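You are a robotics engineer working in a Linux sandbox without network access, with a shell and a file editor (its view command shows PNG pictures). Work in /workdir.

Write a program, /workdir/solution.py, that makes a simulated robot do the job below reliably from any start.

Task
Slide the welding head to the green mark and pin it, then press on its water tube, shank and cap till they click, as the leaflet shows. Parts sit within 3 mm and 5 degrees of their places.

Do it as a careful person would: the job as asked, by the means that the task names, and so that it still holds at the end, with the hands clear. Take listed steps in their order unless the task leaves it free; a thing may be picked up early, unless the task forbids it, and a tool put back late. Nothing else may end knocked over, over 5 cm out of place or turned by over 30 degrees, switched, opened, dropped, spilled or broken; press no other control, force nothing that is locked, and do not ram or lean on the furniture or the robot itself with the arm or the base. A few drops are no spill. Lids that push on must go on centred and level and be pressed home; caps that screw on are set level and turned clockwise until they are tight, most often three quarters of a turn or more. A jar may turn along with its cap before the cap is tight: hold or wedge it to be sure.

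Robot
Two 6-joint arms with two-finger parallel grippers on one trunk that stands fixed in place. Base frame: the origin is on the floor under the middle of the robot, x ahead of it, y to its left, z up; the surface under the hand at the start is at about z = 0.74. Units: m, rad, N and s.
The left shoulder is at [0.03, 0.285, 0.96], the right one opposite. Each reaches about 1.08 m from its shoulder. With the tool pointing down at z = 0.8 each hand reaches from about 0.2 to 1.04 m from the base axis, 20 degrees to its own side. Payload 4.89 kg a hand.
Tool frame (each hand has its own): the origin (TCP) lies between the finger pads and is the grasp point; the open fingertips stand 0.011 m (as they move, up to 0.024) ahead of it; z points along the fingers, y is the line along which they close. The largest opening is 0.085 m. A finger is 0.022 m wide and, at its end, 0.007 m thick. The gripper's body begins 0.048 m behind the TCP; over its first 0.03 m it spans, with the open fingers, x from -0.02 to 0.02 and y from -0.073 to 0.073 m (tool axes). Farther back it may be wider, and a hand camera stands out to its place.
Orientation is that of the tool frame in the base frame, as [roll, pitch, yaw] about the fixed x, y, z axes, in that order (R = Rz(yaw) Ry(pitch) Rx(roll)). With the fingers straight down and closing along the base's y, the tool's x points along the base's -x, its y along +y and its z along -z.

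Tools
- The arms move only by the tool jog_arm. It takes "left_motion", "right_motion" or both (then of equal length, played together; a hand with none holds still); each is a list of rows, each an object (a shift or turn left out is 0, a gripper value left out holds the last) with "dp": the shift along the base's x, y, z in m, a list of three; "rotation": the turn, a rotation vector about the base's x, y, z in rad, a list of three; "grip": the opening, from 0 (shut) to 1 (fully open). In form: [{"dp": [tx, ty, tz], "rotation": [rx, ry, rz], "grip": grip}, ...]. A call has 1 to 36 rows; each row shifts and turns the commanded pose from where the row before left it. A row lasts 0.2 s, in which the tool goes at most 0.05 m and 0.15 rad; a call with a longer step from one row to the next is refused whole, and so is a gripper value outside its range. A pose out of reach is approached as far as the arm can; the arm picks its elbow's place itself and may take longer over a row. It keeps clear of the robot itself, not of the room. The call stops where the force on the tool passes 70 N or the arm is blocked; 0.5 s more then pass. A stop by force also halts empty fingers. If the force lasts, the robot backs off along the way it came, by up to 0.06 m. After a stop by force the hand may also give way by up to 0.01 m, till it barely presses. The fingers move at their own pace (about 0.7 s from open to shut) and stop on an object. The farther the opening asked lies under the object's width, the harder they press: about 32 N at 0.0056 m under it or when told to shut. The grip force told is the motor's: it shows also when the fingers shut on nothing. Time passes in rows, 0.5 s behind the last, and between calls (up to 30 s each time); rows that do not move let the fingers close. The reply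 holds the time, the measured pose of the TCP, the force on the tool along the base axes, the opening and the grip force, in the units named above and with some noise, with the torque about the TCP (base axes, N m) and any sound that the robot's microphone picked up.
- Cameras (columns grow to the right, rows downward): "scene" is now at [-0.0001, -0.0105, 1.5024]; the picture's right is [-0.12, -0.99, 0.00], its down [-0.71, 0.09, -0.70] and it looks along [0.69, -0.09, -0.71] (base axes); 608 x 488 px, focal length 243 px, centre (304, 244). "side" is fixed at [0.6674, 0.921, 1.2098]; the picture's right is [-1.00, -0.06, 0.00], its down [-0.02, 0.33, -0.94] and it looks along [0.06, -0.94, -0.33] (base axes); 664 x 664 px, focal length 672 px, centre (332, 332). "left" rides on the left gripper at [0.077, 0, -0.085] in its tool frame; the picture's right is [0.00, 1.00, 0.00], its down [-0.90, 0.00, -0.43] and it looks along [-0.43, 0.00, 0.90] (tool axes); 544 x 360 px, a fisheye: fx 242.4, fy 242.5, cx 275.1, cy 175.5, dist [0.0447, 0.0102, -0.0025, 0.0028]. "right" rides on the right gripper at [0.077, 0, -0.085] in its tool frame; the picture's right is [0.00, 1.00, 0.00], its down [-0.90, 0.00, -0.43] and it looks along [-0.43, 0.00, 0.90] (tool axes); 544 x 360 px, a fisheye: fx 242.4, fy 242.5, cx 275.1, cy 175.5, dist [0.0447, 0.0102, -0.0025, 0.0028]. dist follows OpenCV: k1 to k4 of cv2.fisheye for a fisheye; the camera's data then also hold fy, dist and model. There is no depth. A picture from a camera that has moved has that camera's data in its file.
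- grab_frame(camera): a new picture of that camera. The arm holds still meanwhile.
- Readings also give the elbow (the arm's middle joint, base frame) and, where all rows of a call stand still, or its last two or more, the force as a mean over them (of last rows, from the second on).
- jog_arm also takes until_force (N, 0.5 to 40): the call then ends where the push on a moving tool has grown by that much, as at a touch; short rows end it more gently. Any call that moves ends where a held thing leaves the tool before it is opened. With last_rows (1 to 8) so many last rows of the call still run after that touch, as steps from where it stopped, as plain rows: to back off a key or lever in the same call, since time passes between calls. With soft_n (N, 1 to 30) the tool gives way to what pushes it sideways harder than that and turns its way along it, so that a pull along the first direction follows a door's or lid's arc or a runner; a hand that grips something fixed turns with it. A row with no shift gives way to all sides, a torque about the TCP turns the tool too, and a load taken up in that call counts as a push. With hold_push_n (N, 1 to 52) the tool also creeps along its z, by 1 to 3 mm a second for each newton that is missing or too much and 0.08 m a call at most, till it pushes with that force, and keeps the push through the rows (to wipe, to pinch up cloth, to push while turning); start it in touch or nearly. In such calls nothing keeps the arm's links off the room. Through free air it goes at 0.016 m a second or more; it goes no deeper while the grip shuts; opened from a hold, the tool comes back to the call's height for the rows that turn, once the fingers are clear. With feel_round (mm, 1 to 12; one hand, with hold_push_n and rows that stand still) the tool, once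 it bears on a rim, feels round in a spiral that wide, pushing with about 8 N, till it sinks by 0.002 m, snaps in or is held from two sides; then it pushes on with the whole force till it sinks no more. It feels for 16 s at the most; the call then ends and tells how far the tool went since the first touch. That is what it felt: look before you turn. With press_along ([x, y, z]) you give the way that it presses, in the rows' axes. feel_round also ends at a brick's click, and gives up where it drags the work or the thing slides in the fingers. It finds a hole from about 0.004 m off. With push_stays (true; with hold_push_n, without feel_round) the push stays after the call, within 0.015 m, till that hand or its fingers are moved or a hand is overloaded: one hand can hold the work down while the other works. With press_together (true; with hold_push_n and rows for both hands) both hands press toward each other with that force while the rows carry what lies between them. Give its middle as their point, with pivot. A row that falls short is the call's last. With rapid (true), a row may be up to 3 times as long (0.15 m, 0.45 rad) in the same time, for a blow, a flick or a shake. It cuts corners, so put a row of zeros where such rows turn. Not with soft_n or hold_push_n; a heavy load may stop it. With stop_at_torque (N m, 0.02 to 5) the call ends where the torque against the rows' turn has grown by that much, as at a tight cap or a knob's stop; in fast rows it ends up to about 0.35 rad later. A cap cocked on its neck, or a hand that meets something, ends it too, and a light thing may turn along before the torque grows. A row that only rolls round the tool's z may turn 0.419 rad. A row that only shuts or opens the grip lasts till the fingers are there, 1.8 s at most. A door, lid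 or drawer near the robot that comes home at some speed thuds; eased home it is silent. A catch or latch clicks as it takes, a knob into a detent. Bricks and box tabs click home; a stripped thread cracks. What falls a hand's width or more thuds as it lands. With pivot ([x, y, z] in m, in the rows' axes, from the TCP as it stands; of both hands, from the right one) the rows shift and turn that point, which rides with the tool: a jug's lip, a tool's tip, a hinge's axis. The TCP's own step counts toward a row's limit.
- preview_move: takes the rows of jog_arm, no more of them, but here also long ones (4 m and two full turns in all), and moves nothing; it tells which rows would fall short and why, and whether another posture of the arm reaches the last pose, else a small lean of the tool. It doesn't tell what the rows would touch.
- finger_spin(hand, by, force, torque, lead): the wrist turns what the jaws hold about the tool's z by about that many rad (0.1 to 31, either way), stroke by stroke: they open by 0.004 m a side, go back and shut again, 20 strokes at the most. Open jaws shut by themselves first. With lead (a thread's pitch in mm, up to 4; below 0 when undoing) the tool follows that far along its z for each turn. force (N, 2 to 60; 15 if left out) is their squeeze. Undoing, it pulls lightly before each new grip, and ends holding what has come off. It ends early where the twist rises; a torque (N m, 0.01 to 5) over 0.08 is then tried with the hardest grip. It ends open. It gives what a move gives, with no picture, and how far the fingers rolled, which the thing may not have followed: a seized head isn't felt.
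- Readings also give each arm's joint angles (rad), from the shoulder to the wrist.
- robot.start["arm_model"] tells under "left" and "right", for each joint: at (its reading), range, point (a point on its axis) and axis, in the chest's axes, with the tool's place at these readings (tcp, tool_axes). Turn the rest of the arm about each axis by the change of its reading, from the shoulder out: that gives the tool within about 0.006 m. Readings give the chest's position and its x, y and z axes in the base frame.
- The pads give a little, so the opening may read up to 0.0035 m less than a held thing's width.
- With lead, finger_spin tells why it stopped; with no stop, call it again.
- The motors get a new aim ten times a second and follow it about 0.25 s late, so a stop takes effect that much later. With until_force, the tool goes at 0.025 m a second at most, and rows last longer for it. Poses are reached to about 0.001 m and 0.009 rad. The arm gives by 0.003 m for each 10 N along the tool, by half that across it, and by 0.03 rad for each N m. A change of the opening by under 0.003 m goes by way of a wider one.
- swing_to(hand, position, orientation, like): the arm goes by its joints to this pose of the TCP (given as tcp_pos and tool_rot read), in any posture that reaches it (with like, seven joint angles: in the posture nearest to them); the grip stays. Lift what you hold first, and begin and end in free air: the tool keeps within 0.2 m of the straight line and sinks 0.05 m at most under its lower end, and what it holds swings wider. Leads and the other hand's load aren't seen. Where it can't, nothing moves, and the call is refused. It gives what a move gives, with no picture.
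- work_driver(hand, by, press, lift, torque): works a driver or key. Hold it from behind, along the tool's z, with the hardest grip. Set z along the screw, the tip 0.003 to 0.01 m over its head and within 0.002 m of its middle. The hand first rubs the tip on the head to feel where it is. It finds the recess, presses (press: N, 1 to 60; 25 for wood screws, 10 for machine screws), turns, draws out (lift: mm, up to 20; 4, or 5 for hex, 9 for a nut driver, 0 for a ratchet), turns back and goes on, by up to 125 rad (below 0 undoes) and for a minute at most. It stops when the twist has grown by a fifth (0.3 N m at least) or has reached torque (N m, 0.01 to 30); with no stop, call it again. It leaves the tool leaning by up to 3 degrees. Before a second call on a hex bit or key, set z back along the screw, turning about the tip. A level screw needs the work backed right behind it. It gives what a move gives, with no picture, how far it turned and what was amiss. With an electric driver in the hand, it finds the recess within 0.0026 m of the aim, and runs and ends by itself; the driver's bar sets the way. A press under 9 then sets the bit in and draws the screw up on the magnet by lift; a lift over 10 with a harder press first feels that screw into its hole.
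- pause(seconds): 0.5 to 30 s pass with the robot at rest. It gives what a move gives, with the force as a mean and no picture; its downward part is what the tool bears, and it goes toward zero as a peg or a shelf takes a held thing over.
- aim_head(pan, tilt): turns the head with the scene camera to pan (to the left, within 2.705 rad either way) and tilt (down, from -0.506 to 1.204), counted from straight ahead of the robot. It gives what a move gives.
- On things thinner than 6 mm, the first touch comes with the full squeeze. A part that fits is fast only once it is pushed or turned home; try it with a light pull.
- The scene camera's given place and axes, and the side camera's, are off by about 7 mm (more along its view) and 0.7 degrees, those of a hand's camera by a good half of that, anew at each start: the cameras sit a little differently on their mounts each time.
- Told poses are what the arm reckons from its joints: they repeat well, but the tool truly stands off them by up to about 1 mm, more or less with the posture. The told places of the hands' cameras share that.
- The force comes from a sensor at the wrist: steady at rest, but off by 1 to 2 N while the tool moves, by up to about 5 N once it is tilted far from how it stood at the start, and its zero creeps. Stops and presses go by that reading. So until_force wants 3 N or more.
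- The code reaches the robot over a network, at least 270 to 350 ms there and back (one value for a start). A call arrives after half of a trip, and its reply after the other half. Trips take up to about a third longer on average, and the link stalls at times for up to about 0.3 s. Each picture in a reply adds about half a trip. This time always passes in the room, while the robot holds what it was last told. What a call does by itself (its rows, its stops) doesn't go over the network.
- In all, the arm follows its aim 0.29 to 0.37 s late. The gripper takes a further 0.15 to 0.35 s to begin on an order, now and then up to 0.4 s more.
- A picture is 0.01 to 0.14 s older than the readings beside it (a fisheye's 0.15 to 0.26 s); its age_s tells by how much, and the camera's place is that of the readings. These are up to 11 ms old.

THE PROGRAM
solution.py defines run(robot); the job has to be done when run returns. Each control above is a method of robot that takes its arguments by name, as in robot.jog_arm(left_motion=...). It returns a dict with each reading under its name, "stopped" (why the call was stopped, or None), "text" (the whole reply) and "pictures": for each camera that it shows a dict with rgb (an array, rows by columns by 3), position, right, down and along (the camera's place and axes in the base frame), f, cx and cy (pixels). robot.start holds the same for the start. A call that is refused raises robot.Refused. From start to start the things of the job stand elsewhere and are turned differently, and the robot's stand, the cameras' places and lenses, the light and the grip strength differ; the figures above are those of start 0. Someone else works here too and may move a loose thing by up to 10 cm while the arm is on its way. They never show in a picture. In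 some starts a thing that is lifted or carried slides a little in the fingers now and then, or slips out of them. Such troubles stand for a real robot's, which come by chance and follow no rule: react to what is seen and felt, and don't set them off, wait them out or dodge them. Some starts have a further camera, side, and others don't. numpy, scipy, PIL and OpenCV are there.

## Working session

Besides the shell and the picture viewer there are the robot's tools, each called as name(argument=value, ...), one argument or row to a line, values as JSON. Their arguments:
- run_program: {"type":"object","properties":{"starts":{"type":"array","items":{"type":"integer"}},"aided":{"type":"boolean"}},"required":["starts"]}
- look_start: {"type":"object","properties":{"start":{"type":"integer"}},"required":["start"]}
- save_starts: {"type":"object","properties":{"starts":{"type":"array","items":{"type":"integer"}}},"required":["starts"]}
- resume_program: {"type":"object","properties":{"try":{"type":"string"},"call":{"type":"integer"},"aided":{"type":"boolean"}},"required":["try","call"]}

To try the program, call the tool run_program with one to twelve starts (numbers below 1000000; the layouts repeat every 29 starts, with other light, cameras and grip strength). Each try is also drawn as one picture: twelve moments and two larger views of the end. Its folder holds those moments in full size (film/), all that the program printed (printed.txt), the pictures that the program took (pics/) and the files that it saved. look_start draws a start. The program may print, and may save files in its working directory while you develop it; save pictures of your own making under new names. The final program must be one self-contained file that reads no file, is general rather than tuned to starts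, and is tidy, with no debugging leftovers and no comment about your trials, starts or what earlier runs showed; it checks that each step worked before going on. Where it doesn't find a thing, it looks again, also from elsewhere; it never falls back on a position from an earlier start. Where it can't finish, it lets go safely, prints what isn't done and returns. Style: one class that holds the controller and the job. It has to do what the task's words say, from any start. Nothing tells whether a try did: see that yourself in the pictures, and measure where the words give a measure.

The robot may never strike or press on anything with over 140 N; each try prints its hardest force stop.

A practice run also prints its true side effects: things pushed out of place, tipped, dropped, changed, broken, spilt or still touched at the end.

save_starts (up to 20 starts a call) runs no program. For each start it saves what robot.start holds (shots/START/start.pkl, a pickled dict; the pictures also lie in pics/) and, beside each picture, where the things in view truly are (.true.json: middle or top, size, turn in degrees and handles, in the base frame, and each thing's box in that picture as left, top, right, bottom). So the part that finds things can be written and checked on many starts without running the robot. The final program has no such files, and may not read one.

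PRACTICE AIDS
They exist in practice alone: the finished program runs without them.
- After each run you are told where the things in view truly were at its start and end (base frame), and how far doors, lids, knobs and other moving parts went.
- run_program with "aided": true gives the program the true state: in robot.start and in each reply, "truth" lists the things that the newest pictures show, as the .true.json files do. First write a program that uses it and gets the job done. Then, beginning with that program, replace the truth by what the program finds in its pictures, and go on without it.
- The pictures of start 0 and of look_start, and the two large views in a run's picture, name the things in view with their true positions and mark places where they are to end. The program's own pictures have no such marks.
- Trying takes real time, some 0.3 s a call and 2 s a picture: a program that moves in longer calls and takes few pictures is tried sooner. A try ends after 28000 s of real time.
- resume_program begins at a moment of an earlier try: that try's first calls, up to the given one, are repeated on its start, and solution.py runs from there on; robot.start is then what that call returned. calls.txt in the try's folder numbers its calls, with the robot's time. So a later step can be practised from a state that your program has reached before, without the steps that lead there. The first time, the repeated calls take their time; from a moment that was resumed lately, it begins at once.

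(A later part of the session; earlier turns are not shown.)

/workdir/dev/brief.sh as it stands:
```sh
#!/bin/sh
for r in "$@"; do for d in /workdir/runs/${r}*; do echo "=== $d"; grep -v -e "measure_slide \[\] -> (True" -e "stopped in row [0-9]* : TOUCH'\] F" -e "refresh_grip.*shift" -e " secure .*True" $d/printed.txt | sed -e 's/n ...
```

run_program(
  starts=[0,1,2,3],
  aided=true,
)

```text
start 0: the program ran to its end; ended at 338 s after 170 calls; force stops 0; side effects: none; picture: runs/018_start0/film.png
truly, at the start (base frame, m): locking pin middle [0.898, -0.103, 0.765], turned 140.0 degrees; brass water tube middle [0.675, -0.201, 0.78], turned -112.0 degrees; copper shank middle [0.579, -0.15, 0.788], turned -9.0 degrees; copper tip cap middle [0.824, -0.199, 0.75], turned 11.0 degrees; grey parts holder middle [0.675, -0.201, 0.752], turned -112.0 degrees; welding head middle [0.765, 0.174, 0.792], slid to 0.0 (shut 0.0, open 0.05)
truly, at the end (base frame, m): locking pin middle [0.743, 0.005, 0.776], turned 167.0 degrees; brass water tube middle [0.765, 0.049, 0.834], turned -134.0 degrees; copper shank middle [0.765, 0.049, 0.85], turned -35.0 degrees; copper tip cap middle [0.765, 0.049, 0.899], turned 4.0 degrees; grey parts holder middle [0.675, -0.201, 0.752], turned -112.0 degrees
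truly, parts that move: welding head slides from 0 (shut) to 50 (open) mm: 0 at the start, -0.5 to 50.6 on the way, 50.4 at the end
2, cpu 0.1)
 254.7 c126  fit_part ['shank'] -> True (pic 32, cpu 1.2)
 262.0 c130   inspect ['cap'] -> (True, 'cap [ 0.823 -0.198  0.75 ] t0 err [-0.9  0.6 -0.3] t0 holder [ 0.6778 -0.2001  0.7397  1.1891]') (pic 34, cpu 0.7)
 262.0 c130   plan_grip ['cap'] -> head 16 lean 20 h 4.5 open 36 cost 0.0 (pic 34, cpu 0.0)
 266.7 c133    refresh_grip ['cap'] -> shift [ 0.6 -0.  -0. ] (pic 35, cpu 0.1)
 272.5 c135    refresh_grip ['cap'] -> shift [0.2 0.1 0. ] (pic 36, cpu 0.1)
 278.8 c138    . {} ['stopped in row 6 : the held thing left the tool'] F [0.4, 1.1, -1.1] w 0.0 foot-seat [  59.7 -248.9 -124.7]
 278.8 c138   pick ['cap'] -> (False, 0.0, 22.5, None) (pic 36, cpu 0.1)
 278.8 c138  fit_part ['cap'] -> False (pic 36, cpu 0.8)
 286.4 c143   inspect ['cap'] -> (True, 'cap [ 0.821 -0.193  0.75 ] t0 err [-0.7  0.5 -0.3] t0 holder [ 0.6782 -0.2002  0.7397  1.1958]') (pic 38, cpu 0.7)
 286.4 c143   plan_grip ['cap'] -> head 17 lean 20 h 4.5 open 36 cost 0.0 (pic 38, cpu 0.0)
 290.7 c146    refresh_grip ['cap'] -> shift [ 0.3 -0.3 -0. ] (pic 39, cpu 0.1)
 296.7 c148    refresh_grip ['cap'] -> shift [ 0.2  0.4 -0. ] (pic 40, cpu 0.1)
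 303.0 c151   pick ['cap'] -> (True, 0.0161, 32.0, array([ 6.6166,  0.    , 28.1234])) (pic 40, cpu 0.1)
 307.0 c153    pic 41 true-believed [ 0.  -0.1  1.2] tilt 0 / 0.3
 307.0 c153    measure_slide [] -> (True, [0, 1, 3, 4, 5], array([0.764 , 0.0502, 0.7398, 0.003 ]), np.float64(0.0)) (pic 41, cpu 0.0)
 307.0 c153     fit_in_hand [] -> slid None d [-0.3  0.6 -0.5] lean 0.2 share 0.96 (pic 41, cpu 0.0)
 307.0 c153    check_in_hand [] -> (np.True_, array([ 6.3369,  0.6386, 27.6186]), np.float64(20.3), 'true-believed [-0.1 -0.8  0.6] tilt 0 / 0.3') (pic 41, cpu 0.2)
 309.6 c154   aim_part [] -> (True, 'foot-seat [ 0.4  0.1 29.9]', array([-0., 20.])) (pic 41, cpu 0.3)
 319.7 c161    . {'until_force': 4} ['stopped in row 9 : TOUCH'] F [2.0, 0.7, 1.0] w 0.0161 foot-seat [ 0.7 -0.1  1.8]
 321.5 c162    . {'until_force': 4} ['stopped in row 5 : TOUCH'] F [1.4, 0.5, 0.9] w 0.0161 foot-seat [ 0.7 -0.1  1.8]
 323.6 c163    . {'hold_push_n': 12} ['heard: snap'] F [2.1, -0.4, 11.0] w 0.0161 foot-seat [1.2 0.  0.7]
 323.6 c163   push_home [] -> (True, 'foot-seat [1.2 0.  0.7]') (pic 41, cpu 0.0)
 331.9 c168    seen_on_seat ['cap'] -> 0.0005 (pic 42, cpu 0.1)
 331.9 c168   secure ['cap'] -> True (pic 42, cpu 0.1)
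 331.9 c168  fit_part ['cap'] -> True (pic 42, cpu 1.2)
Done: the head is pinned at the mark, and tube, shank and cap have clicked home.

start 1: the program ran to its end; ended at 288 s after 142 calls; force stops 0; side effects: none; picture: runs/018_start1/film.png
truly, at the start (base frame, m): locking pin middle [0.974, -0.218, 0.765], turned 29.0 degrees; brass water tube middle [0.778, -0.335, 0.78], turned -96.0 degrees; copper shank middle [0.631, -0.157, 0.788], turned -35.0 degrees; copper tip cap middle [0.657, -0.235, 0.75], turned 51.0 degrees; welding head middle [0.815, 0.075, 0.792], slid to 0.0 (shut 0.0, open 0.05); grey parts holder middle [0.778, -0.335, 0.752], turned -96.0 degrees
truly, at the end (base frame, m): locking pin middle [0.793, -0.095, 0.777], turned 59.0 degrees; brass water tube middle [0.815, -0.049, 0.834], turned -109.0 degrees; copper shank middle [0.815, -0.049, 0.85], turned -60.0 degrees; copper tip cap middle [0.815, -0.049, 0.899], turned 33.0 degrees
truly, parts that move: welding head slides from 0 (shut) to 50 (open) mm: 0 at the start, 0 to 50.1 on the way, 49.2 at the end
['stopped in row 10 : TOUCH'] F [0.1, 0.7, -1.4] w 0.0236 foot-seat [-0.1 -0.1  1. ]
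 217.3 c104    . {'until_force': 4} ['heard: snap', 'stopped in row 4 : TOUCH'] F [0.4, -0.3, -4.3] w 0.0236 foot-seat [-0.5 -0.5 -0.5]
 218.8 c105    . {'until_force': 4} ['stopped in row 3 : TOUCH'] F [-1.6, 0.1, -2.9] w 0.0236 foot-seat [-0.5 -0.5 -0.4]
 220.9 c106    . {'hold_push_n': 5} [] F [-3.2, -3.2, 2.4] w 0.0236 foot-seat [-0.5 -0.4 -0.4]
 220.9 c106   push_home [] -> (True, 'foot-seat [-0.5 -0.4 -0.4]') (pic 26, cpu 0.0)
 229.4 c111    seen_on_seat ['shank'] -> -0.00025 (pic 27, cpu 0.1)
 229.4 c111   secure ['shank'] -> True (pic 27, cpu 0.1)
 229.4 c111  fit_part ['shank'] -> True (pic 27, cpu 1.7)
 237.0 c115   inspect ['cap'] -> (True, 'cap [ 0.658 -0.236  0.75 ] t0 err [ 0.6 -1.1  0.4] t0 holder [ 0.7756 -0.3349  0.7399  1.4521]') (pic 29, cpu 0.7)
 237.0 c115   plan_grip ['cap'] -> head 17 lean 20 h 4.5 open 36 cost 0.0 (pic 29, cpu 0.0)
 241.5 c118    refresh_grip ['cap'] -> shift [-0.   0.1 -0. ] (pic 30, cpu 0.1)
 247.3 c120    refresh_grip ['cap'] -> shift [ 0.1  0.4 -0. ] (pic 31, cpu 0.1)
 253.5 c123   pick ['cap'] -> (True, 0.016, 36.7, array([ 7.5372, -0.    , 28.3358])) (pic 31, cpu 0.1)
 257.7 c125    pic 32 true-believed [-0.1  1.3 -1. ] tilt 0 / 0.3
 257.7 c125    measure_slide [] -> (True, [0, 1, 3, 4, 5], array([ 0.8161, -0.0502,  0.7403, -0.0005]), np.float64(0.0014)) (pic 32, cpu 0.0)
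 257.7 c125     fit_in_hand [] -> slid None d [-0.4  0.  -0.1] lean -0.4 share 1.00 (pic 32, cpu 0.0)
 257.7 c125    check_in_hand [] -> (np.True_, array([ 7.1267,  0.0004, 28.1964]), np.float64(19.3), 'true-believed [-0.3  1.3 -1.3] tilt 0 / 0.7') (pic 32, cpu 0.1)
 260.3 c126   aim_part [] -> (True, 'foot-seat [ 0.4  0.2 30. ]', array([-0., 19.])) (pic 32, cpu 0.2)
 270.8 c133    . {'until_force': 4} ['stopped in row 10 : TOUCH'] F [-0.6, 0.5, 0.8] w 0.016 foot-seat [-0.2 -0.5  1.8]
 272.5 c134    . {'until_force': 4} ['stopped in row 4 : TOUCH'] F [0.2, 0.3, -0.2] w 0.016 foot-seat [-0.3 -0.5  1.8]
 274.6 c135    . {'hold_push_n': 12} ['heard: snap'] F [-2.4, -1.0, 12.2] w 0.016 foot-seat [-0.6 -0.6  0.7]
 274.6 c135   push_home [] -> (True, 'foot-seat [-0.6 -0.6  0.7]') (pic 32, cpu 0.0)
 283.1 c140    seen_on_seat ['cap'] -> -0.0010000000000000002 (pic 33, cpu 0.1)
 283.1 c140   secure ['cap'] -> True (pic 33, cpu 0.1)
 283.1 c140  fit_part ['cap'] -> True (pic 33, cpu 1.2)
Done: the head is pinned at the mark, and tube, shank and cap have clicked home.

start 2: the program ran to its end; ended at 294 s after 137 calls; force stops 0; side effects: none; picture: runs/018_start2/film.png
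truly, at the start (base frame, m): locking pin middle [0.719, -0.305, 0.765], turned 108.0 degrees; brass water tube middle [0.643, -0.195, 0.78], turned -85.0 degrees; copper shank middle [0.948, -0.049, 0.788], turned -30.0 degrees; copper tip cap middle [0.863, -0.206, 0.75], turned -58.0 degrees; grey parts holder middle [0.643, -0.195, 0.752], turned -85.0 degrees; welding head middle [0.765, 0.174, 0.792], slid to 0.0 (shut 0.0, open 0.05)
truly, at the end (base frame, m): locking pin middle [0.743, 0.005, 0.776], turned 146.0 degrees; brass water tube middle [0.643, -0.195, 0.78], turned -85.0 degrees; copper shank middle [0.948, -0.049, 0.788], turned -30.0 degrees; copper tip cap middle [0.863, -0.206, 0.75], turned -58.0 degrees; grey parts holder middle [0.643, -0.195, 0.752], turned -85.0 degrees
truly, parts that move: welding head slides from 0 (shut) to 50 (open) mm: 0 at the start, 0 to 51.4 on the way, 49.4 at the end
4    refresh_grip ['pin'] -> None (pic 28, cpu 0.0)
 233.2 c105   pick ['pin'] -> (False, 0.0429, 0.1, None) (pic 28, cpu 0.1)
 233.2 c105  fit_part ['pin'] -> False (pic 28, cpu 0.8)
 240.4 c110   inspect ['pin'] -> (True, 'tube [ 0.643 -0.196  0.779] t0 err [-0.4 -0.7 -0.6] t0 | shank [ 0.947 -0.049  0.788] t0 err [-0.5 -0.2 -0.4] t0 | cap [ 0.863 -0.206  0.749] t0 err [ 0.1 -0.5 -0.7] t0 | pin [0.742 0.004 0.804] t180 err [-0.7 -0.6 28. ] t0 holder [ 0.6407 -0.1933  0.7393 -1.4644]') (pic 30, cpu 0.5)
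 240.4 c110   plan_grip ['pin'] -> None (pic 30, cpu 0.0)
 240.4 c110   plan_grip ['pin'] -> head 32 lean 45 h None open 43 cost 4.5 (pic 30, cpu 0.2)
 244.4 c112    refresh_grip ['pin'] -> shift [ 0.6 -0.1  0. ] (pic 31, cpu 0.1)
 248.9 c114    refresh_grip ['pin'] -> None (pic 32, cpu 0.0)
 251.6 c115   pick ['pin'] -> (False, 0.0432, 0.1, None) (pic 32, cpu 0.1)
 251.6 c115  fit_part ['pin'] -> False (pic 32, cpu 0.8)
 258.9 c120   inspect ['pin'] -> (True, 'tube [ 0.643 -0.196  0.779] t0 err [-0.4 -0.7 -0.6] t0 | shank [ 0.947 -0.049  0.788] t0 err [-0.5 -0.2 -0.4] t0 | cap [ 0.863 -0.206  0.749] t0 err [ 0.1 -0.5 -0.7] t0 | pin [0.742 0.004 0.804] t180 err [-0.6 -0.7 28. ] t0 holder [ 0.6407 -0.1933  0.7393 -1.4644]') (pic 34, cpu 0.6)
 258.9 c120   plan_grip ['pin'] -> None (pic 34, cpu 0.0)
 258.9 c120   plan_grip ['pin'] -> head 32 lean 45 h None open 43 cost 4.5 (pic 34, cpu 0.2)
 263.1 c122    refresh_grip ['pin'] -> shift [0.3 0.2 0. ] (pic 35, cpu 0.0)
 267.5 c124    refresh_grip ['pin'] -> None (pic 36, cpu 0.0)
 270.1 c125   pick ['pin'] -> (False, 0.0432, 0.0, None) (pic 36, cpu 0.1)
 270.1 c125  fit_part ['pin'] -> False (pic 36, cpu 0.8)
 277.3 c130   inspect ['pin'] -> (True, 'tube [ 0.643 -0.196  0.779] t0 err [-0.4 -0.7 -0.6] t0 | shank [ 0.947 -0.049  0.788] t0 err [-0.5 -0.2 -0.4] t0 | cap [ 0.863 -0.206  0.749] t0 err [ 0.1 -0.5 -0.7] t0 | pin [0.742 0.004 0.804] t180 err [-0.6 -0.9 28. ] t0 holder [ 0.6407 -0.1933  0.7393 -1.4644]') (pic 38, cpu 0.6)
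 277.3 c130   plan_grip ['pin'] -> None (pic 38, cpu 0.0)
 277.3 c130   plan_grip ['pin'] -> head 32 lean 45 h None open 43 cost 4.5 (pic 38, cpu 0.2)
 281.2 c132    refresh_grip ['pin'] -> shift [0.4 0.3 0. ] (pic 39, cpu 0.0)
 285.7 c134    refresh_grip ['pin'] -> None (pic 40, cpu 0.0)
 288.3 c135   pick ['pin'] -> (False, 0.0432, 0.0, None) (pic 40, cpu 0.1)
 288.3 c135  fit_part ['pin'] -> False (pic 40, cpu 0.8)
Stopped: the pin would not go home. Not done: pin, tube, shank, cap.

start 3: the program ran to its end; ended at 300 s after 144 calls; force stops 0; side effects: none; picture: runs/018_start3/film.png
truly, at the start (base frame, m): locking pin middle [0.672, -0.26, 0.765], turned -164.0 degrees; brass water tube middle [0.769, -0.282, 0.78], turned -84.0 degrees; copper shank middle [0.88, -0.173, 0.788], turned -70.0 degrees; copper tip cap middle [0.859, -0.232, 0.75], turned -32.0 degrees; welding head middle [0.765, 0.075, 0.792], slid to 0.0 (shut 0.0, open 0.05); grey parts holder middle [0.769, -0.282, 0.752], turned -84.0 degrees
truly, at the end (base frame, m): locking pin middle [0.743, -0.095, 0.776], turned -134.0 degrees; brass water tube middle [0.765, -0.05, 0.834], turned -92.0 degrees; copper shank middle [0.765, -0.05, 0.85], turned -89.0 degrees; copper tip cap middle [0.765, -0.05, 0.899], turned -46.0 degrees; grey parts holder middle [0.768, -0.282, 0.752], turned -84.0 degrees
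truly, parts that move: welding head slides from 0 (shut) to 50 (open) mm: 0 at the start, -0.3 to 51.1 on the way, 50.4 at the end
part [] -> (True, 'foot-seat [ 0.8 -0.1 85.8]', array([-0., 20.])) (pic 27, cpu 0.3)
 226.2 c106    . {'until_force': 4} ['stopped in row 9 : TOUCH'] F [-0.4, 0.4, -1.2] w 0.0235 foot-seat [ 0.2 -0.4  0.5]
 228.0 c107    . {'until_force': 4} ['stopped in row 4 : TOUCH'] F [-0.2, 0.7, -2.0] w 0.0235 foot-seat [ 0.2 -0.3  0.5]
 230.2 c108    . {'hold_push_n': 12} ['heard: snap'] F [-0.3, 0.4, 9.4] w 0.0235 foot-seat [ 0.8 -0.6 -0.5]
 230.2 c108   push_home [] -> (True, 'foot-seat [ 0.8 -0.6 -0.5]') (pic 27, cpu 0.0)
 238.9 c113    seen_on_seat ['shank'] -> -0.0007500000000000001 (pic 28, cpu 0.1)
 238.9 c113   secure ['shank'] -> True (pic 28, cpu 0.1)
 238.9 c113  fit_part ['shank'] -> True (pic 28, cpu 1.7)
 246.7 c117   inspect ['cap'] -> (True, 'cap [ 0.857 -0.232  0.75 ] t0 err [-1.5 -0.1  0. ] t0 holder [ 0.7683 -0.2812  0.7401 -1.5054]') (pic 30, cpu 0.8)
 246.7 c117   plan_grip ['cap'] -> head 13 lean 20 h 4.5 open 36 cost 0.0 (pic 30, cpu 0.0)
 251.3 c120    refresh_grip ['cap'] -> shift [ 0.4  0.  -0. ] (pic 31, cpu 0.1)
 257.5 c122    refresh_grip ['cap'] -> shift [-0.   0.6 -0. ] (pic 32, cpu 0.1)
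 263.9 c125   pick ['cap'] -> (True, 0.0164, 42.1, array([ 6.8594, -0.    , 28.009 ])) (pic 32, cpu 0.1)
 267.7 c127    pic 33 true-believed [ 0.3  0.1 -0.5] tilt 0 / 0.2
 267.7 c127    measure_slide [] -> (True, [0, 1, 3, 4, 5], array([ 0.7641, -0.0495,  0.7402, -0.0039]), np.float64(-0.0002)) (pic 33, cpu 0.0)
 267.7 c127     fit_in_hand [] -> slid None d [0.2 0.7 0.4] lean -0.1 share 0.96 (pic 33, cpu 0.0)
 267.7 c127    check_in_hand [] -> (np.True_, array([ 7.0824,  0.7359, 28.3943]), np.float64(19.7), 'true-believed [ 0.4 -0.6 -0.1] tilt 0 / 0.1') (pic 33, cpu 0.1)
 270.4 c128   aim_part [] -> (True, 'foot-seat [-0.4  0.4 29.3]', array([-0., 20.])) (pic 33, cpu 0.2)
 281.4 c135    . {'until_force': 4} ['stopped in row 10 : TOUCH'] F [-0.1, 0.8, 1.6] w 0.0164 foot-seat [-0.3 -0.1  1.1]
 283.1 c136    . {'until_force': 4} ['stopped in row 4 : TOUCH'] F [-0.7, 1.0, 0.5] w 0.0164 foot-seat [-0.3 -0.1  1.1]
 285.3 c137    . {'hold_push_n': 12} ['heard: snap'] F [-2.9, -0.9, 12.3] w 0.0164 foot-seat [ 0.2 -0.3 -0.2]
 285.3 c137   push_home [] -> (True, 'foot-seat [ 0.2 -0.3 -0.2]') (pic 33, cpu 0.0)
 294.7 c142    seen_on_seat ['cap'] -> -0.00025 (pic 34, cpu 0.1)
 294.7 c142   secure ['cap'] -> True (pic 34, cpu 0.1)
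 294.7 c142  fit_part ['cap'] -> True (pic 34, cpu 1.2)
Done: the head is pinned at the mark, and tube, shank and cap have clicked home.
```

```bash
cd /workdir; dev/brief.sh 018 019 020 021
```

```text
=== /workdir/runs/018_start0
  21.1 c9  find_slide [] -> ([[0, 1, 3, 4, 5], [0, 3, 4, 5], [1, 2, 3, 4, 5], [0, 1, 4, 5]], ([0.7642, 0.051 , 0.7399, 0.0021]), (0.0502), ([ 1.4127, -1.9721, 12.4869, -9.9171, -2.5866,  3.0949]), 'leaflet', ([ 0.9168,  0.2104,  0.7399, -0.268 ])) (pic 4)
  21.1 c9  spot_mark [] -> 4.269171055260214e-05 (pic 4)
  29.5 c14  survey [] -> pin [ 0.897 -0.102  0.765] t0 err [-0.8  1.1  0.2] t0 | tube [ 0.676 -0.2    0.78 ] t1 err [ 0.8  0.9 -0.2] t0 | shank [ 0.579 -0.148  0.788] t0 err [0.1 1.8 0.4] t0 | cap [ 0.824 -0.198  0.75 ] t0 err [-0.3  1.5 -0.2] t0 holder [ 0.67
  61.6 c27  slide_head [] -> 0.0506 (pic 10)
  68.5 c31   inspect ['pin'] -> (True, 'pin [ 0.897 -0.103  0.765] t0 err [-1.1  0.5  0.4] t0 | tube [ 0.676 -0.2    0.78 ] t1 err [ 0.8  0.9 -0.2] t0 | shank [ 0.579 -0.148  0.788] t0 err [0.1 1.8 0.4] t0 | cap [ 0.824 -0.198  0.75 ] t0 err [ 0.   0.6 -0.3] t
  68.5 c31   plan_grip ['pin'] -> head 21 lean 20 h 39 open 43 cost 0.4 (pic 12)
  85.3 c38    . {} ['stopped in row 6 : the held thing left the tool'] F [-0.2, 0.6, -0.6] w 0.0 foot-seat [ 155.9 -108.2   14.3]
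  85.3 c38   pick ['pin'] -> (False, 0.0, 20.4, None) (pic 14)
  85.3 c38  fit_part ['pin'] -> False (pic 14)
  92.3 c43   inspect ['pin'] -> (True, 'pin [ 0.897 -0.103  0.765] t0 err [-0.7  1.   0.3] t0 | tube [ 0.676 -0.2    0.78 ] t1 err [ 0.8  0.9 -0.2] t0 | shank [ 0.579 -0.148  0.788] t0 err [0.1 1.8 0.4] t0 | cap [ 0.824 -0.198  0.75 ] t0 err [-0.1  0.9 -0.3] t
  92.3 c43   plan_grip ['pin'] -> head 21 lean 20 h 39 open 43 cost 0.4 (pic 16)
 108.9 c50   pick ['pin'] -> (True, 0.0229, 31.7, ([18.7651,  0.    , 61.1791])) (pic 18)
 112.4 c52    pic 19 true-believed [-0.6 -0.4  0.5] tilt 1 / 0.2
 112.4 c52     fit_in_hand [] -> slid None d [-0.4  0.8  0.2] lean -0.2 share 0.87 (pic 19)
 112.4 c52    check_in_hand [] -> (np.True_, ([18.4095,  0.8134, 61.3888]), (19.9), 'true-believed [-0.2 -1.2  0.6] tilt 1 / 0.0') (pic 19)
 115.3 c53   aim_part [] -> (True, 'foot-seat [-0.  -0.  48.6]', ([45., 20.])) (pic 19)
 132.8 c63    . {'hold_push_n': 6} [] F [-0.5, 1.9, 5.6] w 0.0229 foot-seat [0.7 0.4 0.4]
 132.8 c63   push_home [] -> (True, 'foot-seat [0.7 0.4 0.4]') (pic 19)
 140.6 c68    seen_on_seat ['pin'] -> 0.0017500000000000003 (pic 20)
 140.6 c68  fit_part ['pin'] -> True (pic 20)
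 148.3 c73   inspect ['tube'] -> (True, 'tube [ 0.675 -0.2    0.78 ] t0 err [-0.2  1.3 -0.3] t0 | shank [ 0.578 -0.149  0.788] t0 err [-1.2  0.7  0.4] t0 | cap [ 0.824 -0.198  0.75 ] t0 err [-0.4  1.2 -0.3] t0 holder [ 0.672  -0.2018  0.7398  1.1868]') (pic 22
 148.3 c73   plan_grip ['tube'] -> head 20 lean 20 h 38 open 26 cost 0.2 (pic 22)
 164.4 c80   pick ['tube'] -> (True, 0.0057, 30.0, ([18.9813, -0.    , 60.1154])) (pic 24)
 168.1 c82    pic 25 true-believed [  0.3  -0.4 -12.2] tilt 0 / 0.1
 168.1 c82     fit_in_hand [] -> slid None d [ 0.3  0.5 -0.7] lean 0.8 share 0.79 (pic 25)
 168.1 c82    check_in_hand [] -> (np.True_, ([24.5962,  0.4357, 71.966 ]), (21.2), 'true-believed [ 0.7 -0.9  0.8] tilt 0 / 1.2') (pic 25)
 171.4 c83   aim_part [] -> (True, 'foot-seat [-0.2  0.  41.4]', ([ 0., 21.])) (pic 25)
 186.6 c92    . {'hold_push_n': 5} [] F [0.2, -1.0, 5.2] w 0.0057 foot-seat [ 0.2 -0.5 -0.4]
 186.6 c92   push_home [] -> (True, 'foot-seat [ 0.2 -0.5 -0.4]') (pic 25)
 195.3 c97    seen_on_seat ['tube'] -> -0.0005 (pic 26)
 195.3 c97  fit_part ['tube'] -> True (pic 26)
 202.1 c101   inspect ['shank'] -> (True, 'shank [ 0.578 -0.149  0.788] t0 err [-0.9  1.1  0.3] t0 | cap [ 0.824 -0.198  0.75 ] t0 err [-0.4  1.2 -0.3] t0 holder [ 0.6764 -0.2005  0.7396  1.1868]') (pic 28)
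 202.1 c101   plan_grip ['shank'] -> head 28 lean 20 h 38 open 44 cost 0.0 (pic 28)
 216.9 c108   pick ['shank'] -> (True, 0.0239, 31.5, ([19.0394,  0.    , 60.0574])) (pic 30)
 221.1 c110    pic 31 true-believed [-0.5  0.1 -0.4] tilt 1 / 0.5
 221.1 c110     fit_in_hand [] -> slid None d [0.6 0.4 0.3] lean 0.1 share 0.89 (pic 31)
 221.1 c110    check_in_hand [] -> (np.True_, ([19.6493,  0.3864, 60.3675]), (20.1), 'true-believed [-0.2 -0.3  0.1] tilt 1 / 0.5') (pic 31)
 224.9 c111   aim_part [] -> (True, 'foot-seat [-0.2  0.8 85.7]', ([-0., 20.])) (pic 31)
 246.0 c121    . {'hold_push_n': 5} [] F [3.4, 0.2, 2.4] w 0.0239 foot-seat [ 0.9 -0.6 -0.3]
 246.0 c121   push_home [] -> (True, 'foot-seat [ 0.9 -0.6 -0.3]') (pic 31)
 254.7 c126    seen_on_seat ['shank'] -> 0.00025 (pic 32)
 254.7 c126  fit_part ['shank'] -> True (pic 32)
 262.0 c130   inspect ['cap'] -> (True, 'cap [ 0.823 -0.198  0.75 ] t0 err [-0.9  0.6 -0.3] t0 holder [ 0.6778 -0.2001  0.7397  1.1891]') (pic 34)
 262.0 c130   plan_grip ['cap'] -> head 16 lean 20 h 4.5 open 36 cost 0.0 (pic 34)
 278.8 c138    . {} ['stopped in row 6 : the held thing left the tool'] F [0.4, 1.1, -1.1] w 0.0 foot-seat [  59.7 -248.9 -124.7]
 278.8 c138   pick ['cap'] -> (False, 0.0, 22.5, None) (pic 36)
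 278.8 c138  fit_part ['cap'] -> False (pic 36)
 286.4 c143   inspect ['cap'] -> (True, 'cap [ 0.821 -0.193  0.75 ] t0 err [-0.7  0.5 -0.3] t0 holder [ 0.6782 -0.2002  0.7397  1.1958]') (pic 38)
 286.4 c143   plan_grip ['cap'] -> head 17 lean 20 h 4.5 open 36 cost 0.0 (pic 38)
 303.0 c151   pick ['cap'] -> (True, 0.0161, 32.0, ([ 6.6166,  0.    , 28.1234])) (pic 40)
 307.0 c153    pic 41 true-believed [ 0.  -0.1  1.2] tilt 0 / 0.3
 307.0 c153     fit_in_hand [] -> slid None d [-0.3  0.6 -0.5] lean 0.2 share 0.96 (pic 41)
 307.0 c153    check_in_hand [] -> (np.True_, ([ 6.3369,  0.6386, 27.6186]), (20.3), 'true-believed [-0.1 -0.8  0.6] tilt 0 / 0.3') (pic 41)
 309.6 c154   aim_part [] -> (True, 'foot-seat [ 0.4  0.1 29.9]', ([-0., 20.])) (pic 41)
 323.6 c163    . {'hold_push_n': 12} ['heard: snap'] F [2.1, -0.4, 11.0] w 0.0161 foot-seat [1.2 0.  0.7]
 323.6 c163   push_home [] -> (True, 'foot-seat [1.2 0.  0.7]') (pic 41)
 331.9 c168    seen_on_seat ['cap'] -> 0.0005 (pic 42)
 331.9 c168  fit_part ['cap'] -> True (pic 42)
Done: the head is pinned at the mark, and tube, shank and cap have clicked home.
=== /workdir/runs/018_start1
  21.7 c9  find_slide [] -> ([[0, 1, 4, 5], [0, 3, 4, 5], [1, 2, 3, 4, 5], [0, 1, 4, 5]], ([ 0.8154, -0.0512,  0.7402, -0.001 ]), (0.0503), ([ 1.4703, -2.5313, 12.034 ,  8.6826, -2.3889,  5.1216]), 'leaflet', ([1.1161, 0.1222, 0.7402, 0.0216])) (pic 4)
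  21.7 c9  spot_mark [] -> 0.0001539626977360462 (pic 4)
  29.6 c14  survey [] -> pin [ 0.976 -0.22   0.765] t0 err [ 1.5 -2.   0.4] t0 | tube [ 0.779 -0.337  0.78 ] t3 err [ 1.  -1.9  0.1] t0 | shank [ 0.631 -0.159  0.788] t0 err [ 0.  -1.7  0.4] t0 | cap [ 0.658 -0.236  0.75 ] t0 err [ 0.7 -1.3 -0.1] t0 holder [ 0
  60.3 c25  slide_head [] -> 0.0499 (pic 9)
  67.3 c29   inspect ['pin'] -> (True, 'pin [ 0.975 -0.22   0.766] t0 err [ 0.9 -1.6  0.7] t0 | tube [ 0.779 -0.337  0.78 ] t3 err [ 1.  -1.9  0.1] t0 | shank [ 0.631 -0.159  0.788] t0 err [ 0.  -1.7  0.4] t0 | cap [ 0.658 -0.236  0.75 ] t0 err [ 0.7 -1.3 -0.1
  67.3 c29   plan_grip ['pin'] -> head 12 lean 20 h 39 open 43 cost 0.4 (pic 11)
  83.2 c36   pick ['pin'] -> (True, 0.0228, 37.1, ([17.8785, -0.    , 60.9791])) (pic 13)
  86.9 c38    pic 14 true-believed [-0.6  0.2  0.7] tilt 1 / 0.1
  86.9 c38     fit_in_hand [] -> slid None d [ 0.1 -0.1  0.2] lean 0.1 share 0.87 (pic 14)
  86.9 c38    check_in_hand [] -> (np.True_, ([17.9965, -0.1076, 61.155 ]), (19.7), 'true-believed [-0.6  0.3  0.9] tilt 1 / 0.1') (pic 14)
  90.0 c39   aim_part [] -> (True, 'foot-seat [ 0.7  0.1 49. ]', ([45., 20.])) (pic 14)
 106.0 c48    . {'hold_push_n': 6} [] F [0.0, 2.4, 5.7] w 0.0228 foot-seat [ 0.5 -0.   0.6]
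 106.0 c48   push_home [] -> (True, 'foot-seat [ 0.5 -0.   0.6]') (pic 14)
 113.7 c53    seen_on_seat ['pin'] -> 0.0017500000000000003 (pic 15)
 113.7 c53  fit_part ['pin'] -> True (pic 15)
 122.2 c58   inspect ['tube'] -> (True, 'tube [ 0.778 -0.336  0.78 ] t0 err [ 0.3 -0.7 -0.2] t0 | shank [ 0.631 -0.159  0.788] t0 err [ 0.  -1.7  0.4] t0 | cap [ 0.658 -0.236  0.75 ] t0 err [ 0.7 -1.3 -0.1] t0 holder [ 0.7756 -0.3349  0.7399  1.4521]') (pic 17
 122.2 c58   plan_grip ['tube'] -> head 7 lean 20 h 38 open 26 cost 0.3 (pic 17)
 137.6 c65   pick ['tube'] -> (True, 0.0056, 35.2, ([18.4694,  0.    , 60.3081])) (pic 19)
 141.2 c67    pic 20 true-believed [-1.2  0.1  2. ] tilt 1 / 0.2
 141.2 c67     fit_in_hand [] -> slid None d [ 0.  -1.2 -0.4] lean 0.3 share 0.90 (pic 20)
 141.2 c67    check_in_hand [] -> (np.True_, ([18.4751, -1.1825, 59.8731]), (19.9), 'true-believed [-1.2  1.2  1.6] tilt 1 / 0.1') (pic 20)
 145.2 c68   aim_part [] -> (True, 'foot-seat [-0.3  0.7 41.7]', ([-5., 20.])) (pic 20)
 160.8 c77    . {'hold_push_n': 5} [] F [-2.2, -2.0, 5.6] w 0.0056 foot-seat [-0.1 -0.6 -0.1]
 160.8 c77   push_home [] -> (True, 'foot-seat [-0.1 -0.6 -0.1]') (pic 20)
 169.4 c82    seen_on_seat ['tube'] -> -0.0007500000000000001 (pic 21)
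 169.4 c82  fit_part ['tube'] -> True (pic 21)
 176.6 c86   inspect ['shank'] -> (True, 'shank [ 0.631 -0.159  0.788] t0 err [-0.1 -1.6  0.5] t0 | cap [ 0.658 -0.236  0.75 ] t0 err [ 0.6 -1.2  0.1] t0 holder [ 0.7756 -0.3349  0.7399  1.4521]') (pic 23)
 176.6 c86   plan_grip ['shank'] -> head 25 lean 20 h 38 open 44 cost 0.0 (pic 23)
 191.8 c93   pick ['shank'] -> (True, 0.0236, 36.9, ([19.0734, -0.    , 59.8908])) (pic 25)
 195.8 c95    pic 26 true-believed [-0.4  0.1  0.1] tilt 0 / 0.3
 195.8 c95     fit_in_hand [] -> slid None d [-1.1 -0.7  0.5] lean -1.4 share 0.85 (pic 26)
 195.8 c95    check_in_hand [] -> (np.True_, ([17.9365, -0.6511, 60.4392]), (18.4), 'true-believed [-0.4  0.8  0.2] tilt 0 / 1.6') (pic 26)
 199.7 c96   aim_part [] -> (True, 'foot-seat [ 0.4  0.3 86.3]', ([-0., 19.])) (pic 26)
 220.9 c106    . {'hold_push_n': 5} [] F [-3.2, -3.2, 2.4] w 0.0236 foot-seat [-0.5 -0.4 -0.4]
 220.9 c106   push_home [] -> (True, 'foot-seat [-0.5 -0.4 -0.4]') (pic 26)
 229.4 c111    seen_on_seat ['shank'] -> -0.00025 (pic 27)
 229.4 c111  fit_part ['shank'] -> True (pic 27)
 237.0 c115   inspect ['cap'] -> (True, 'cap [ 0.658 -0.236  0.75 ] t0 err [ 0.6 -1.1  0.4] t0 holder [ 0.7756 -0.3349  0.7399  1.4521]') (pic 29)
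 237.0 c115   plan_grip ['cap'] -> head 17 lean 20 h 4.5 open 36 cost 0.0 (pic 29)
 253.5 c123   pick ['cap'] -> (True, 0.016, 36.7, ([ 7.5372, -0.    , 28.3358])) (pic 31)
 257.7 c125    pic 32 true-believed [-0.1  1.3 -1. ] tilt 0 / 0.3
 257.7 c125     fit_in_hand [] -> slid None d [-0.4  0.  -0.1] lean -0.4 share 1.00 (pic 32)
 257.7 c125    check_in_hand [] -> (np.True_, ([ 7.1267,  0.0004, 28.1964]), (19.3), 'true-believed [-0.3  1.3 -1.3] tilt 0 / 0.7') (pic 32)
 260.3 c126   aim_part [] -> (True, 'foot-seat [ 0.4  0.2 30. ]', ([-0., 19.])) (pic 32)
 274.6 c135    . {'hold_push_n': 12} ['heard: snap'] F [-2.4, -1.0, 12.2] w 0.016 foot-seat [-0.6 -0.6  0.7]
 274.6 c135   push_home [] -> (True, 'foot-seat [-0.6 -0.6  0.7]') (pic 32)
 283.1 c140    seen_on_seat ['cap'] -> -0.0010000000000000002 (pic 33)
 283.1 c140  fit_part ['cap'] -> True (pic 33)
Done: the head is pinned at the mark, and tube, shank and cap have clicked home.
=== /workdir/runs/018_start2
  22.0 c9  find_slide [] -> ([[0, 1, 4, 5], [0, 3, 4, 5], [1, 2, 3, 4, 5], [0, 1, 4, 5]], ([0.7643, 0.0493, 0.7397, 0.0009]), (0.05), ([-3.72  , -3.8104,  8.0691, -2.3865, -3.1287, -4.2953]), 'leaflet', ([0.8707, 0.2911, 0.7397, 0.3349])) (pic 4)
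  22.0 c9  spot_mark [] -> -1.741063993760778e-05 (pic 4)
  30.0 c14  survey [] -> pin [ 0.719 -0.305  0.765] t0 err [ 0.  -0.4  0.1] t0 | tube [ 0.643 -0.196  0.78 ] t1 err [-0.3 -1.1 -0.3] t0 | shank [ 0.947 -0.049  0.788] t0 err [-0.5 -0.2 -0.4] t0 | cap [ 0.862 -0.207  0.75 ] t0 err [-0.8 -0.8 -0.4] t0 holder [ 0
  64.0 c29  slide_head [] -> 0.0505 (pic 11)
  71.2 c33   inspect ['pin'] -> (True, 'pin [ 0.719 -0.305  0.765] t0 err [-0.  -0.4  0.3] t0 | tube [ 0.643 -0.196  0.779] t0 err [-0.4 -0.7 -0.6] t0 | shank [ 0.947 -0.049  0.788] t0 err [-0.5 -0.2 -0.4] t0 | cap [ 0.863 -0.206  0.749] t0 err [ 0.1 -0.5 -0.7
  71.2 c33   plan_grip ['pin'] -> head 10 lean 20 h 39 open 43 cost 0.4 (pic 13)
  87.6 c40   pick ['pin'] -> (True, 0.0227, 30.2, ([17.9767, -0.    , 60.0446])) (pic 15)
  91.8 c42    pic 16 true-believed [-0.5 -0.8  0.6] tilt 1 / 0.1
  91.8 c42     fit_in_hand [] -> slid None d [-0.2 -0.6  0.3] lean -0.2 share 0.63 (pic 16)
  91.8 c42    check_in_hand [] -> (np.True_, ([16.8101, -0.5794, 61.0724]), (18.3), 'true-believed [-1.5 -1.   1.2] tilt 1 / 1.4') (pic 16)
  94.8 c43   aim_part [] -> (True, 'foot-seat [ 0.4 -0.6 49. ]', ([45., 19.])) (pic 16)
 115.2 c52    . {'hold_push_n': 8, 'feel_round': 4} ['the right tool went since the first touch: [0.0014, 0.0034, 0.0001]', 'stopped in row 5 : it sank and bears again, or is held from two sides'] F [-0.2, -1.4, 2.6] w 0.0224 foot-seat [2.7 2.8 0.1]
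 119.1 c54    . {'hold_push_n': 6} [] F [-1.0, -1.2, 6.5] w 0.0224 foot-seat [2.6 2.7 0. ]
 119.1 c54   push_home [] -> (True, 'foot-seat [2.6 2.7 0. ]') (pic 16)
 127.1 c59    seen_on_seat ['pin'] -> 0.00375 (pic 17)
 143.3 c64     . {'hold_push_n': 10} [] F [-2.3, -1.2, 10.0] w 0.0 
 145.7 c65    press_top ['pin'] -> None (pic 17)
 149.7 c68    seen_on_seat ['pin'] -> 0.0032500000000000003 (pic 18)
 166.2 c73     . {'hold_push_n': 10} [] F [-2.8, -0.6, 9.9] w 0.0 
 168.5 c74    press_top ['pin'] -> None (pic 18)
 172.6 c77    seen_on_seat ['pin'] -> 0.0032500000000000003 (pic 19)
 189.1 c82     . {'hold_push_n': 10} [] F [-1.8, -1.2, 10.4] w 0.0 
 191.4 c83    press_top ['pin'] -> None (pic 19)
 191.4 c83   secure ['pin'] -> False (pic 19)
 191.4 c83  fit_part ['pin'] -> False (pic 19)
 203.2 c90   inspect ['pin'] -> (True, 'tube [ 0.643 -0.196  0.779] t0 err [-0.4 -0.7 -0.6] t0 | shank [ 0.947 -0.049  0.788] t0 err [-0.5 -0.2 -0.4] t0 | cap [ 0.863 -0.206  0.749] t0 err [ 0.1 -0.5 -0.7] t0 | pin [0.742 0.004 0.804] t180 err [-0.5 -0.9 28. ]
 203.2 c90   plan_grip ['pin'] -> None (pic 22)
 203.2 c90   plan_grip ['pin'] -> head 32 lean 45 h None open 43 cost 4.5 (pic 22)
 212.0 c94    refresh_grip ['pin'] -> None (pic 24)
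 214.6 c95   pick ['pin'] -> (False, 0.0432, 0.0, None) (pic 24)
 214.6 c95  fit_part ['pin'] -> False (pic 24)
 222.0 c100   inspect ['pin'] -> (True, 'tube [ 0.643 -0.196  0.779] t0 err [-0.4 -0.7 -0.6] t0 | shank [ 0.947 -0.049  0.788] t0 err [-0.5 -0.2 -0.4] t0 | cap [ 0.863 -0.206  0.749] t0 err [ 0.1 -0.5 -0.7] t0 | pin [0.743 0.004 0.804] t180 err [-0.2 -0.7 27.9
 222.0 c100   plan_grip ['pin'] -> None (pic 26)
 222.0 c100   plan_grip ['pin'] -> head 32 lean 45 h None open 43 cost 4.5 (pic 26)
 230.5 c104    refresh_grip ['pin'] -> None (pic 28)
 233.2 c105   pick ['pin'] -> (False, 0.0429, 0.1, None) (pic 28)
 233.2 c105  fit_part ['pin'] -> False (pic 28)
 240.4 c110   inspect ['pin'] -> (True, 'tube [ 0.643 -0.196  0.779] t0 err [-0.4 -0.7 -0.6] t0 | shank [ 0.947 -0.049  0.788] t0 err [-0.5 -0.2 -0.4] t0 | cap [ 0.863 -0.206  0.749] t0 err [ 0.1 -0.5 -0.7] t0 | pin [0.742 0.004 0.804] t180 err [-0.7 -0.6 28. 
 240.4 c110   plan_grip ['pin'] -> None (pic 30)
 240.4 c110   plan_grip ['pin'] -> head 32 lean 45 h None open 43 cost 4.5 (pic 30)
 248.9 c114    refresh_grip ['pin'] -> None (pic 32)
 251.6 c115   pick ['pin'] -> (False, 0.0432, 0.1, None) (pic 32)
 251.6 c115  fit_part ['pin'] -> False (pic 32)
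 258.9 c120   inspect ['pin'] -> (True, 'tube [ 0.643 -0.196  0.779] t0 err [-0.4 -0.7 -0.6] t0 | shank [ 0.947 -0.049  0.788] t0 err [-0.5 -0.2 -0.4] t0 | cap [ 0.863 -0.206  0.749] t0 err [ 0.1 -0.5 -0.7] t0 | pin [0.742 0.004 0.804] t180 err [-0.6 -0.7 28. 
 258.9 c120   plan_grip ['pin'] -> None (pic 34)
 258.9 c120   plan_grip ['pin'] -> head 32 lean 45 h None open 43 cost 4.5 (pic 34)
 267.5 c124    refresh_grip ['pin'] -> None (pic 36)
 270.1 c125   pick ['pin'] -> (False, 0.0432, 0.0, None) (pic 36)
 270.1 c125  fit_part ['pin'] -> False (pic 36)
 277.3 c130   inspect ['pin'] -> (True, 'tube [ 0.643 -0.196  0.779] t0 err [-0.4 -0.7 -0.6] t0 | shank [ 0.947 -0.049  0.788] t0 err [-0.5 -0.2 -0.4] t0 | cap [ 0.863 -0.206  0.749] t0 err [ 0.1 -0.5 -0.7] t0 | pin [0.742 0.004 0.804] t180 err [-0.6 -0.9 28. 
 277.3 c130   plan_grip ['pin'] -> None (pic 38)
 277.3 c130   plan_grip ['pin'] -> head 32 lean 45 h None open 43 cost 4.5 (pic 38)
 285.7 c134    refresh_grip ['pin'] -> None (pic 40)
 288.3 c135   pick ['pin'] -> (False, 0.0432, 0.0, None) (pic 40)
 288.3 c135  fit_part ['pin'] -> False (pic 40)
Stopped: the pin would not go home. Not done: pin, tube, shank, cap.
=== /workdir/runs/018_start3
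  21.8 c9  find_slide [] -> ([[0, 1, 4, 5], [0, 3, 4, 5], [1, 2, 3, 4, 5], [0, 1, 4, 5]], ([ 0.764 , -0.0495,  0.7398, -0.0032]), (0.05), ([ 1.149 , -1.4573, -0.5706,  9.3802, -2.3005,  0.5469]), 'leaflet', ([0.9653, 0.0778, 0.7398, 0.3073])) (pic 4)
  21.8 c9  spot_mark [] -> -1.5077041291714315e-05 (pic 4)
  29.9 c14  survey [] -> pin [ 0.671 -0.26   0.765] t0 err [-1.2  0.2  0.2] t0 | tube [ 0.767 -0.282  0.78 ] t0 err [-1.7 -0.4 -0.3] t0 | shank [ 0.879 -0.173  0.788] t0 err [-0.9 -0.4  0. ] t0 | cap [ 0.857 -0.232  0.75 ] t0 err [-1.5 -0.5 -0.3] t0 holder [ 0
  63.6 c27  slide_head [] -> 0.0511 (pic 10)
  70.8 c31   inspect ['pin'] -> (True, 'pin [ 0.67  -0.26   0.766] t0 err [-1.5  0.2  0.7] t0 | tube [ 0.767 -0.282  0.78 ] t0 err [-1.6 -0.  -0.1] t0 | shank [ 0.879 -0.173  0.788] t0 err [-0.9 -0.4  0. ] t0 | cap [ 0.857 -0.232  0.75 ] t0 err [-1.5 -0.5 -0.3
  70.8 c31   plan_grip ['pin'] -> head 15 lean 20 h 39 open 43 cost 0.4 (pic 12)
  88.6 c38   pick ['pin'] -> (True, 0.0229, 41.7, ([18.6091,  0.    , 61.041 ])) (pic 14)
  92.1 c40    pic 15 true-believed [0.1 0.1 0.2] tilt 1 / 0.3
  92.1 c40     fit_in_hand [] -> slid None d [-0.1  1.3  0.3] lean -0.1 share 0.83 (pic 15)
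  92.1 c40    check_in_hand [] -> (np.True_, ([18.5032,  1.2787, 61.3882]), (19.6), 'true-believed [ 0.9 -0.9  0.5] tilt 1 / 0.4') (pic 15)
  95.3 c41   aim_part [] -> (True, 'foot-seat [ 0.2 -0.2 49.6]', ([45., 20.])) (pic 15)
 113.8 c51    . {'hold_push_n': 6} [] F [-0.7, 1.1, 7.1] w 0.0229 foot-seat [0.3 0.8 0.4]
 113.8 c51   push_home [] -> (True, 'foot-seat [0.3 0.8 0.4]') (pic 15)
 122.1 c56    seen_on_seat ['pin'] -> 0.0025 (pic 16)
 122.1 c56  fit_part ['pin'] -> True (pic 16)
 130.5 c61   inspect ['tube'] -> (True, 'tube [ 0.768 -0.281  0.78 ] t0 err [-1.5  0.5 -0.3] t0 | shank [ 0.879 -0.173  0.788] t0 err [-0.9 -0.4  0. ] t0 | cap [ 0.858 -0.232  0.75 ] t0 err [-1.1 -0.2 -0.1] t0 holder [ 0.764  -0.282   0.7398 -1.4711]') (pic 18
 130.5 c61   plan_grip ['tube'] -> head 11 lean 20 h 38 open 26 cost 0.3 (pic 18)
 146.6 c68   pick ['tube'] -> (True, 0.0061, 39.3, ([18.6534,  0.    , 59.72  ])) (pic 20)
 149.8 c70    pic 21 true-believed [1.1 0.  1. ] tilt 0 / 0.2
 149.8 c70     fit_in_hand [] -> slid None d [ 0.1  1.1 -0.2] lean 0.3 share 0.83 (pic 21)
 149.8 c70    check_in_hand [] -> (np.True_, ([18.7662,  1.1148, 59.5534]), (20.0), 'true-believed [ 1.2 -1.1  0.9] tilt 0 / 0.1') (pic 21)
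 153.9 c71   aim_part [] -> (True, 'foot-seat [-0.3  0.2 40.7]', ([ 4., 20.])) (pic 21)
 170.0 c80    . {'hold_push_n': 5} [] F [-1.5, 0.4, 4.9] w 0.0061 foot-seat [-0.4 -0.2 -0.2]
 170.0 c80   push_home [] -> (True, 'foot-seat [-0.4 -0.2 -0.2]') (pic 21)
 178.7 c85    seen_on_seat ['tube'] -> -0.0010000000000000002 (pic 22)
 178.7 c85  fit_part ['tube'] -> True (pic 22)
 186.2 c89   inspect ['shank'] -> (True, 'shank [ 0.879 -0.173  0.788] t0 err [-1.2  0.   0.2] t0 | cap [ 0.857 -0.232  0.75 ] t0 err [-1.8  0.2  0. ] t0 holder [ 0.764  -0.282   0.7398 -1.4711]') (pic 24)
 186.2 c89   plan_grip ['shank'] -> head 17 lean 20 h 38 open 44 cost 0.0 (pic 24)
 202.5 c96   pick ['shank'] -> (True, 0.0235, 41.8, ([17.7383, -0.    , 59.5069])) (pic 26)
 206.0 c98    pic 27 true-believed [ 0.7  0.6 -0. ] tilt 0 / 0.1
 206.0 c98     fit_in_hand [] -> slid None d [-0.1  0.5  0.3] lean -0.2 share 0.97 (pic 27)
 206.0 c98    check_in_hand [] -> (np.True_, ([17.6568,  0.4823, 59.8352]), (19.8), 'true-believed [0.7 0.2 0.3] tilt 0 / 0.2') (pic 27)
 210.0 c99   aim_part [] -> (True, 'foot-seat [ 0.8 -0.1 85.8]', ([-0., 20.])) (pic 27)
 230.2 c108    . {'hold_push_n': 12} ['heard: snap'] F [-0.3, 0.4, 9.4] w 0.0235 foot-seat [ 0.8 -0.6 -0.5]
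 230.2 c108   push_home [] -> (True, 'foot-seat [ 0.8 -0.6 -0.5]') (pic 27)
 238.9 c113    seen_on_seat ['shank'] -> -0.0007500000000000001 (pic 28)
 238.9 c113  fit_part ['shank'] -> True (pic 28)
 246.7 c117   inspect ['cap'] -> (True, 'cap [ 0.857 -0.232  0.75 ] t0 err [-1.5 -0.1  0. ] t0 holder [ 0.7683 -0.2812  0.7401 -1.5054]') (pic 30)
 246.7 c117   plan_grip ['cap'] -> head 13 lean 20 h 4.5 open 36 cost 0.0 (pic 30)
 263.9 c125   pick ['cap'] -> (True, 0.0164, 42.1, ([ 6.8594, -0.    , 28.009 ])) (pic 32)
 267.7 c127    pic 33 true-believed [ 0.3  0.1 -0.5] tilt 0 / 0.2
 267.7 c127     fit_in_hand [] -> slid None d [0.2 0.7 0.4] lean -0.1 share 0.96 (pic 33)
 267.7 c127    check_in_hand [] -> (np.True_, ([ 7.0824,  0.7359, 28.3943]), (19.7), 'true-believed [ 0.4 -0.6 -0.1] tilt 0 / 0.1') (pic 33)
 270.4 c128   aim_part [] -> (True, 'foot-seat [-0.4  0.4 29.3]', ([-0., 20.])) (pic 33)
 285.3 c137    . {'hold_push_n': 12} ['heard: snap'] F [-2.9, -0.9, 12.3] w 0.0164 foot-seat [ 0.2 -0.3 -0.2]
 285.3 c137   push_home [] -> (True, 'foot-seat [ 0.2 -0.3 -0.2]') (pic 33)
 294.7 c142    seen_on_seat ['cap'] -> -0.00025 (pic 34)
 294.7 c142  fit_part ['cap'] -> True (pic 34)
Done: the head is pinned at the mark, and tube, shank and cap have clicked home.
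=== /workdir/runs/019*
=== /workdir/runs/020*
=== /workdir/runs/021*grep: /workdir/runs/019*/printed.txt: No such file or directory
grep: /workdir/runs/020*/printed.txt: No such file or directory
grep: /workdir/runs/021*/printed.txt: No such file or directory
```

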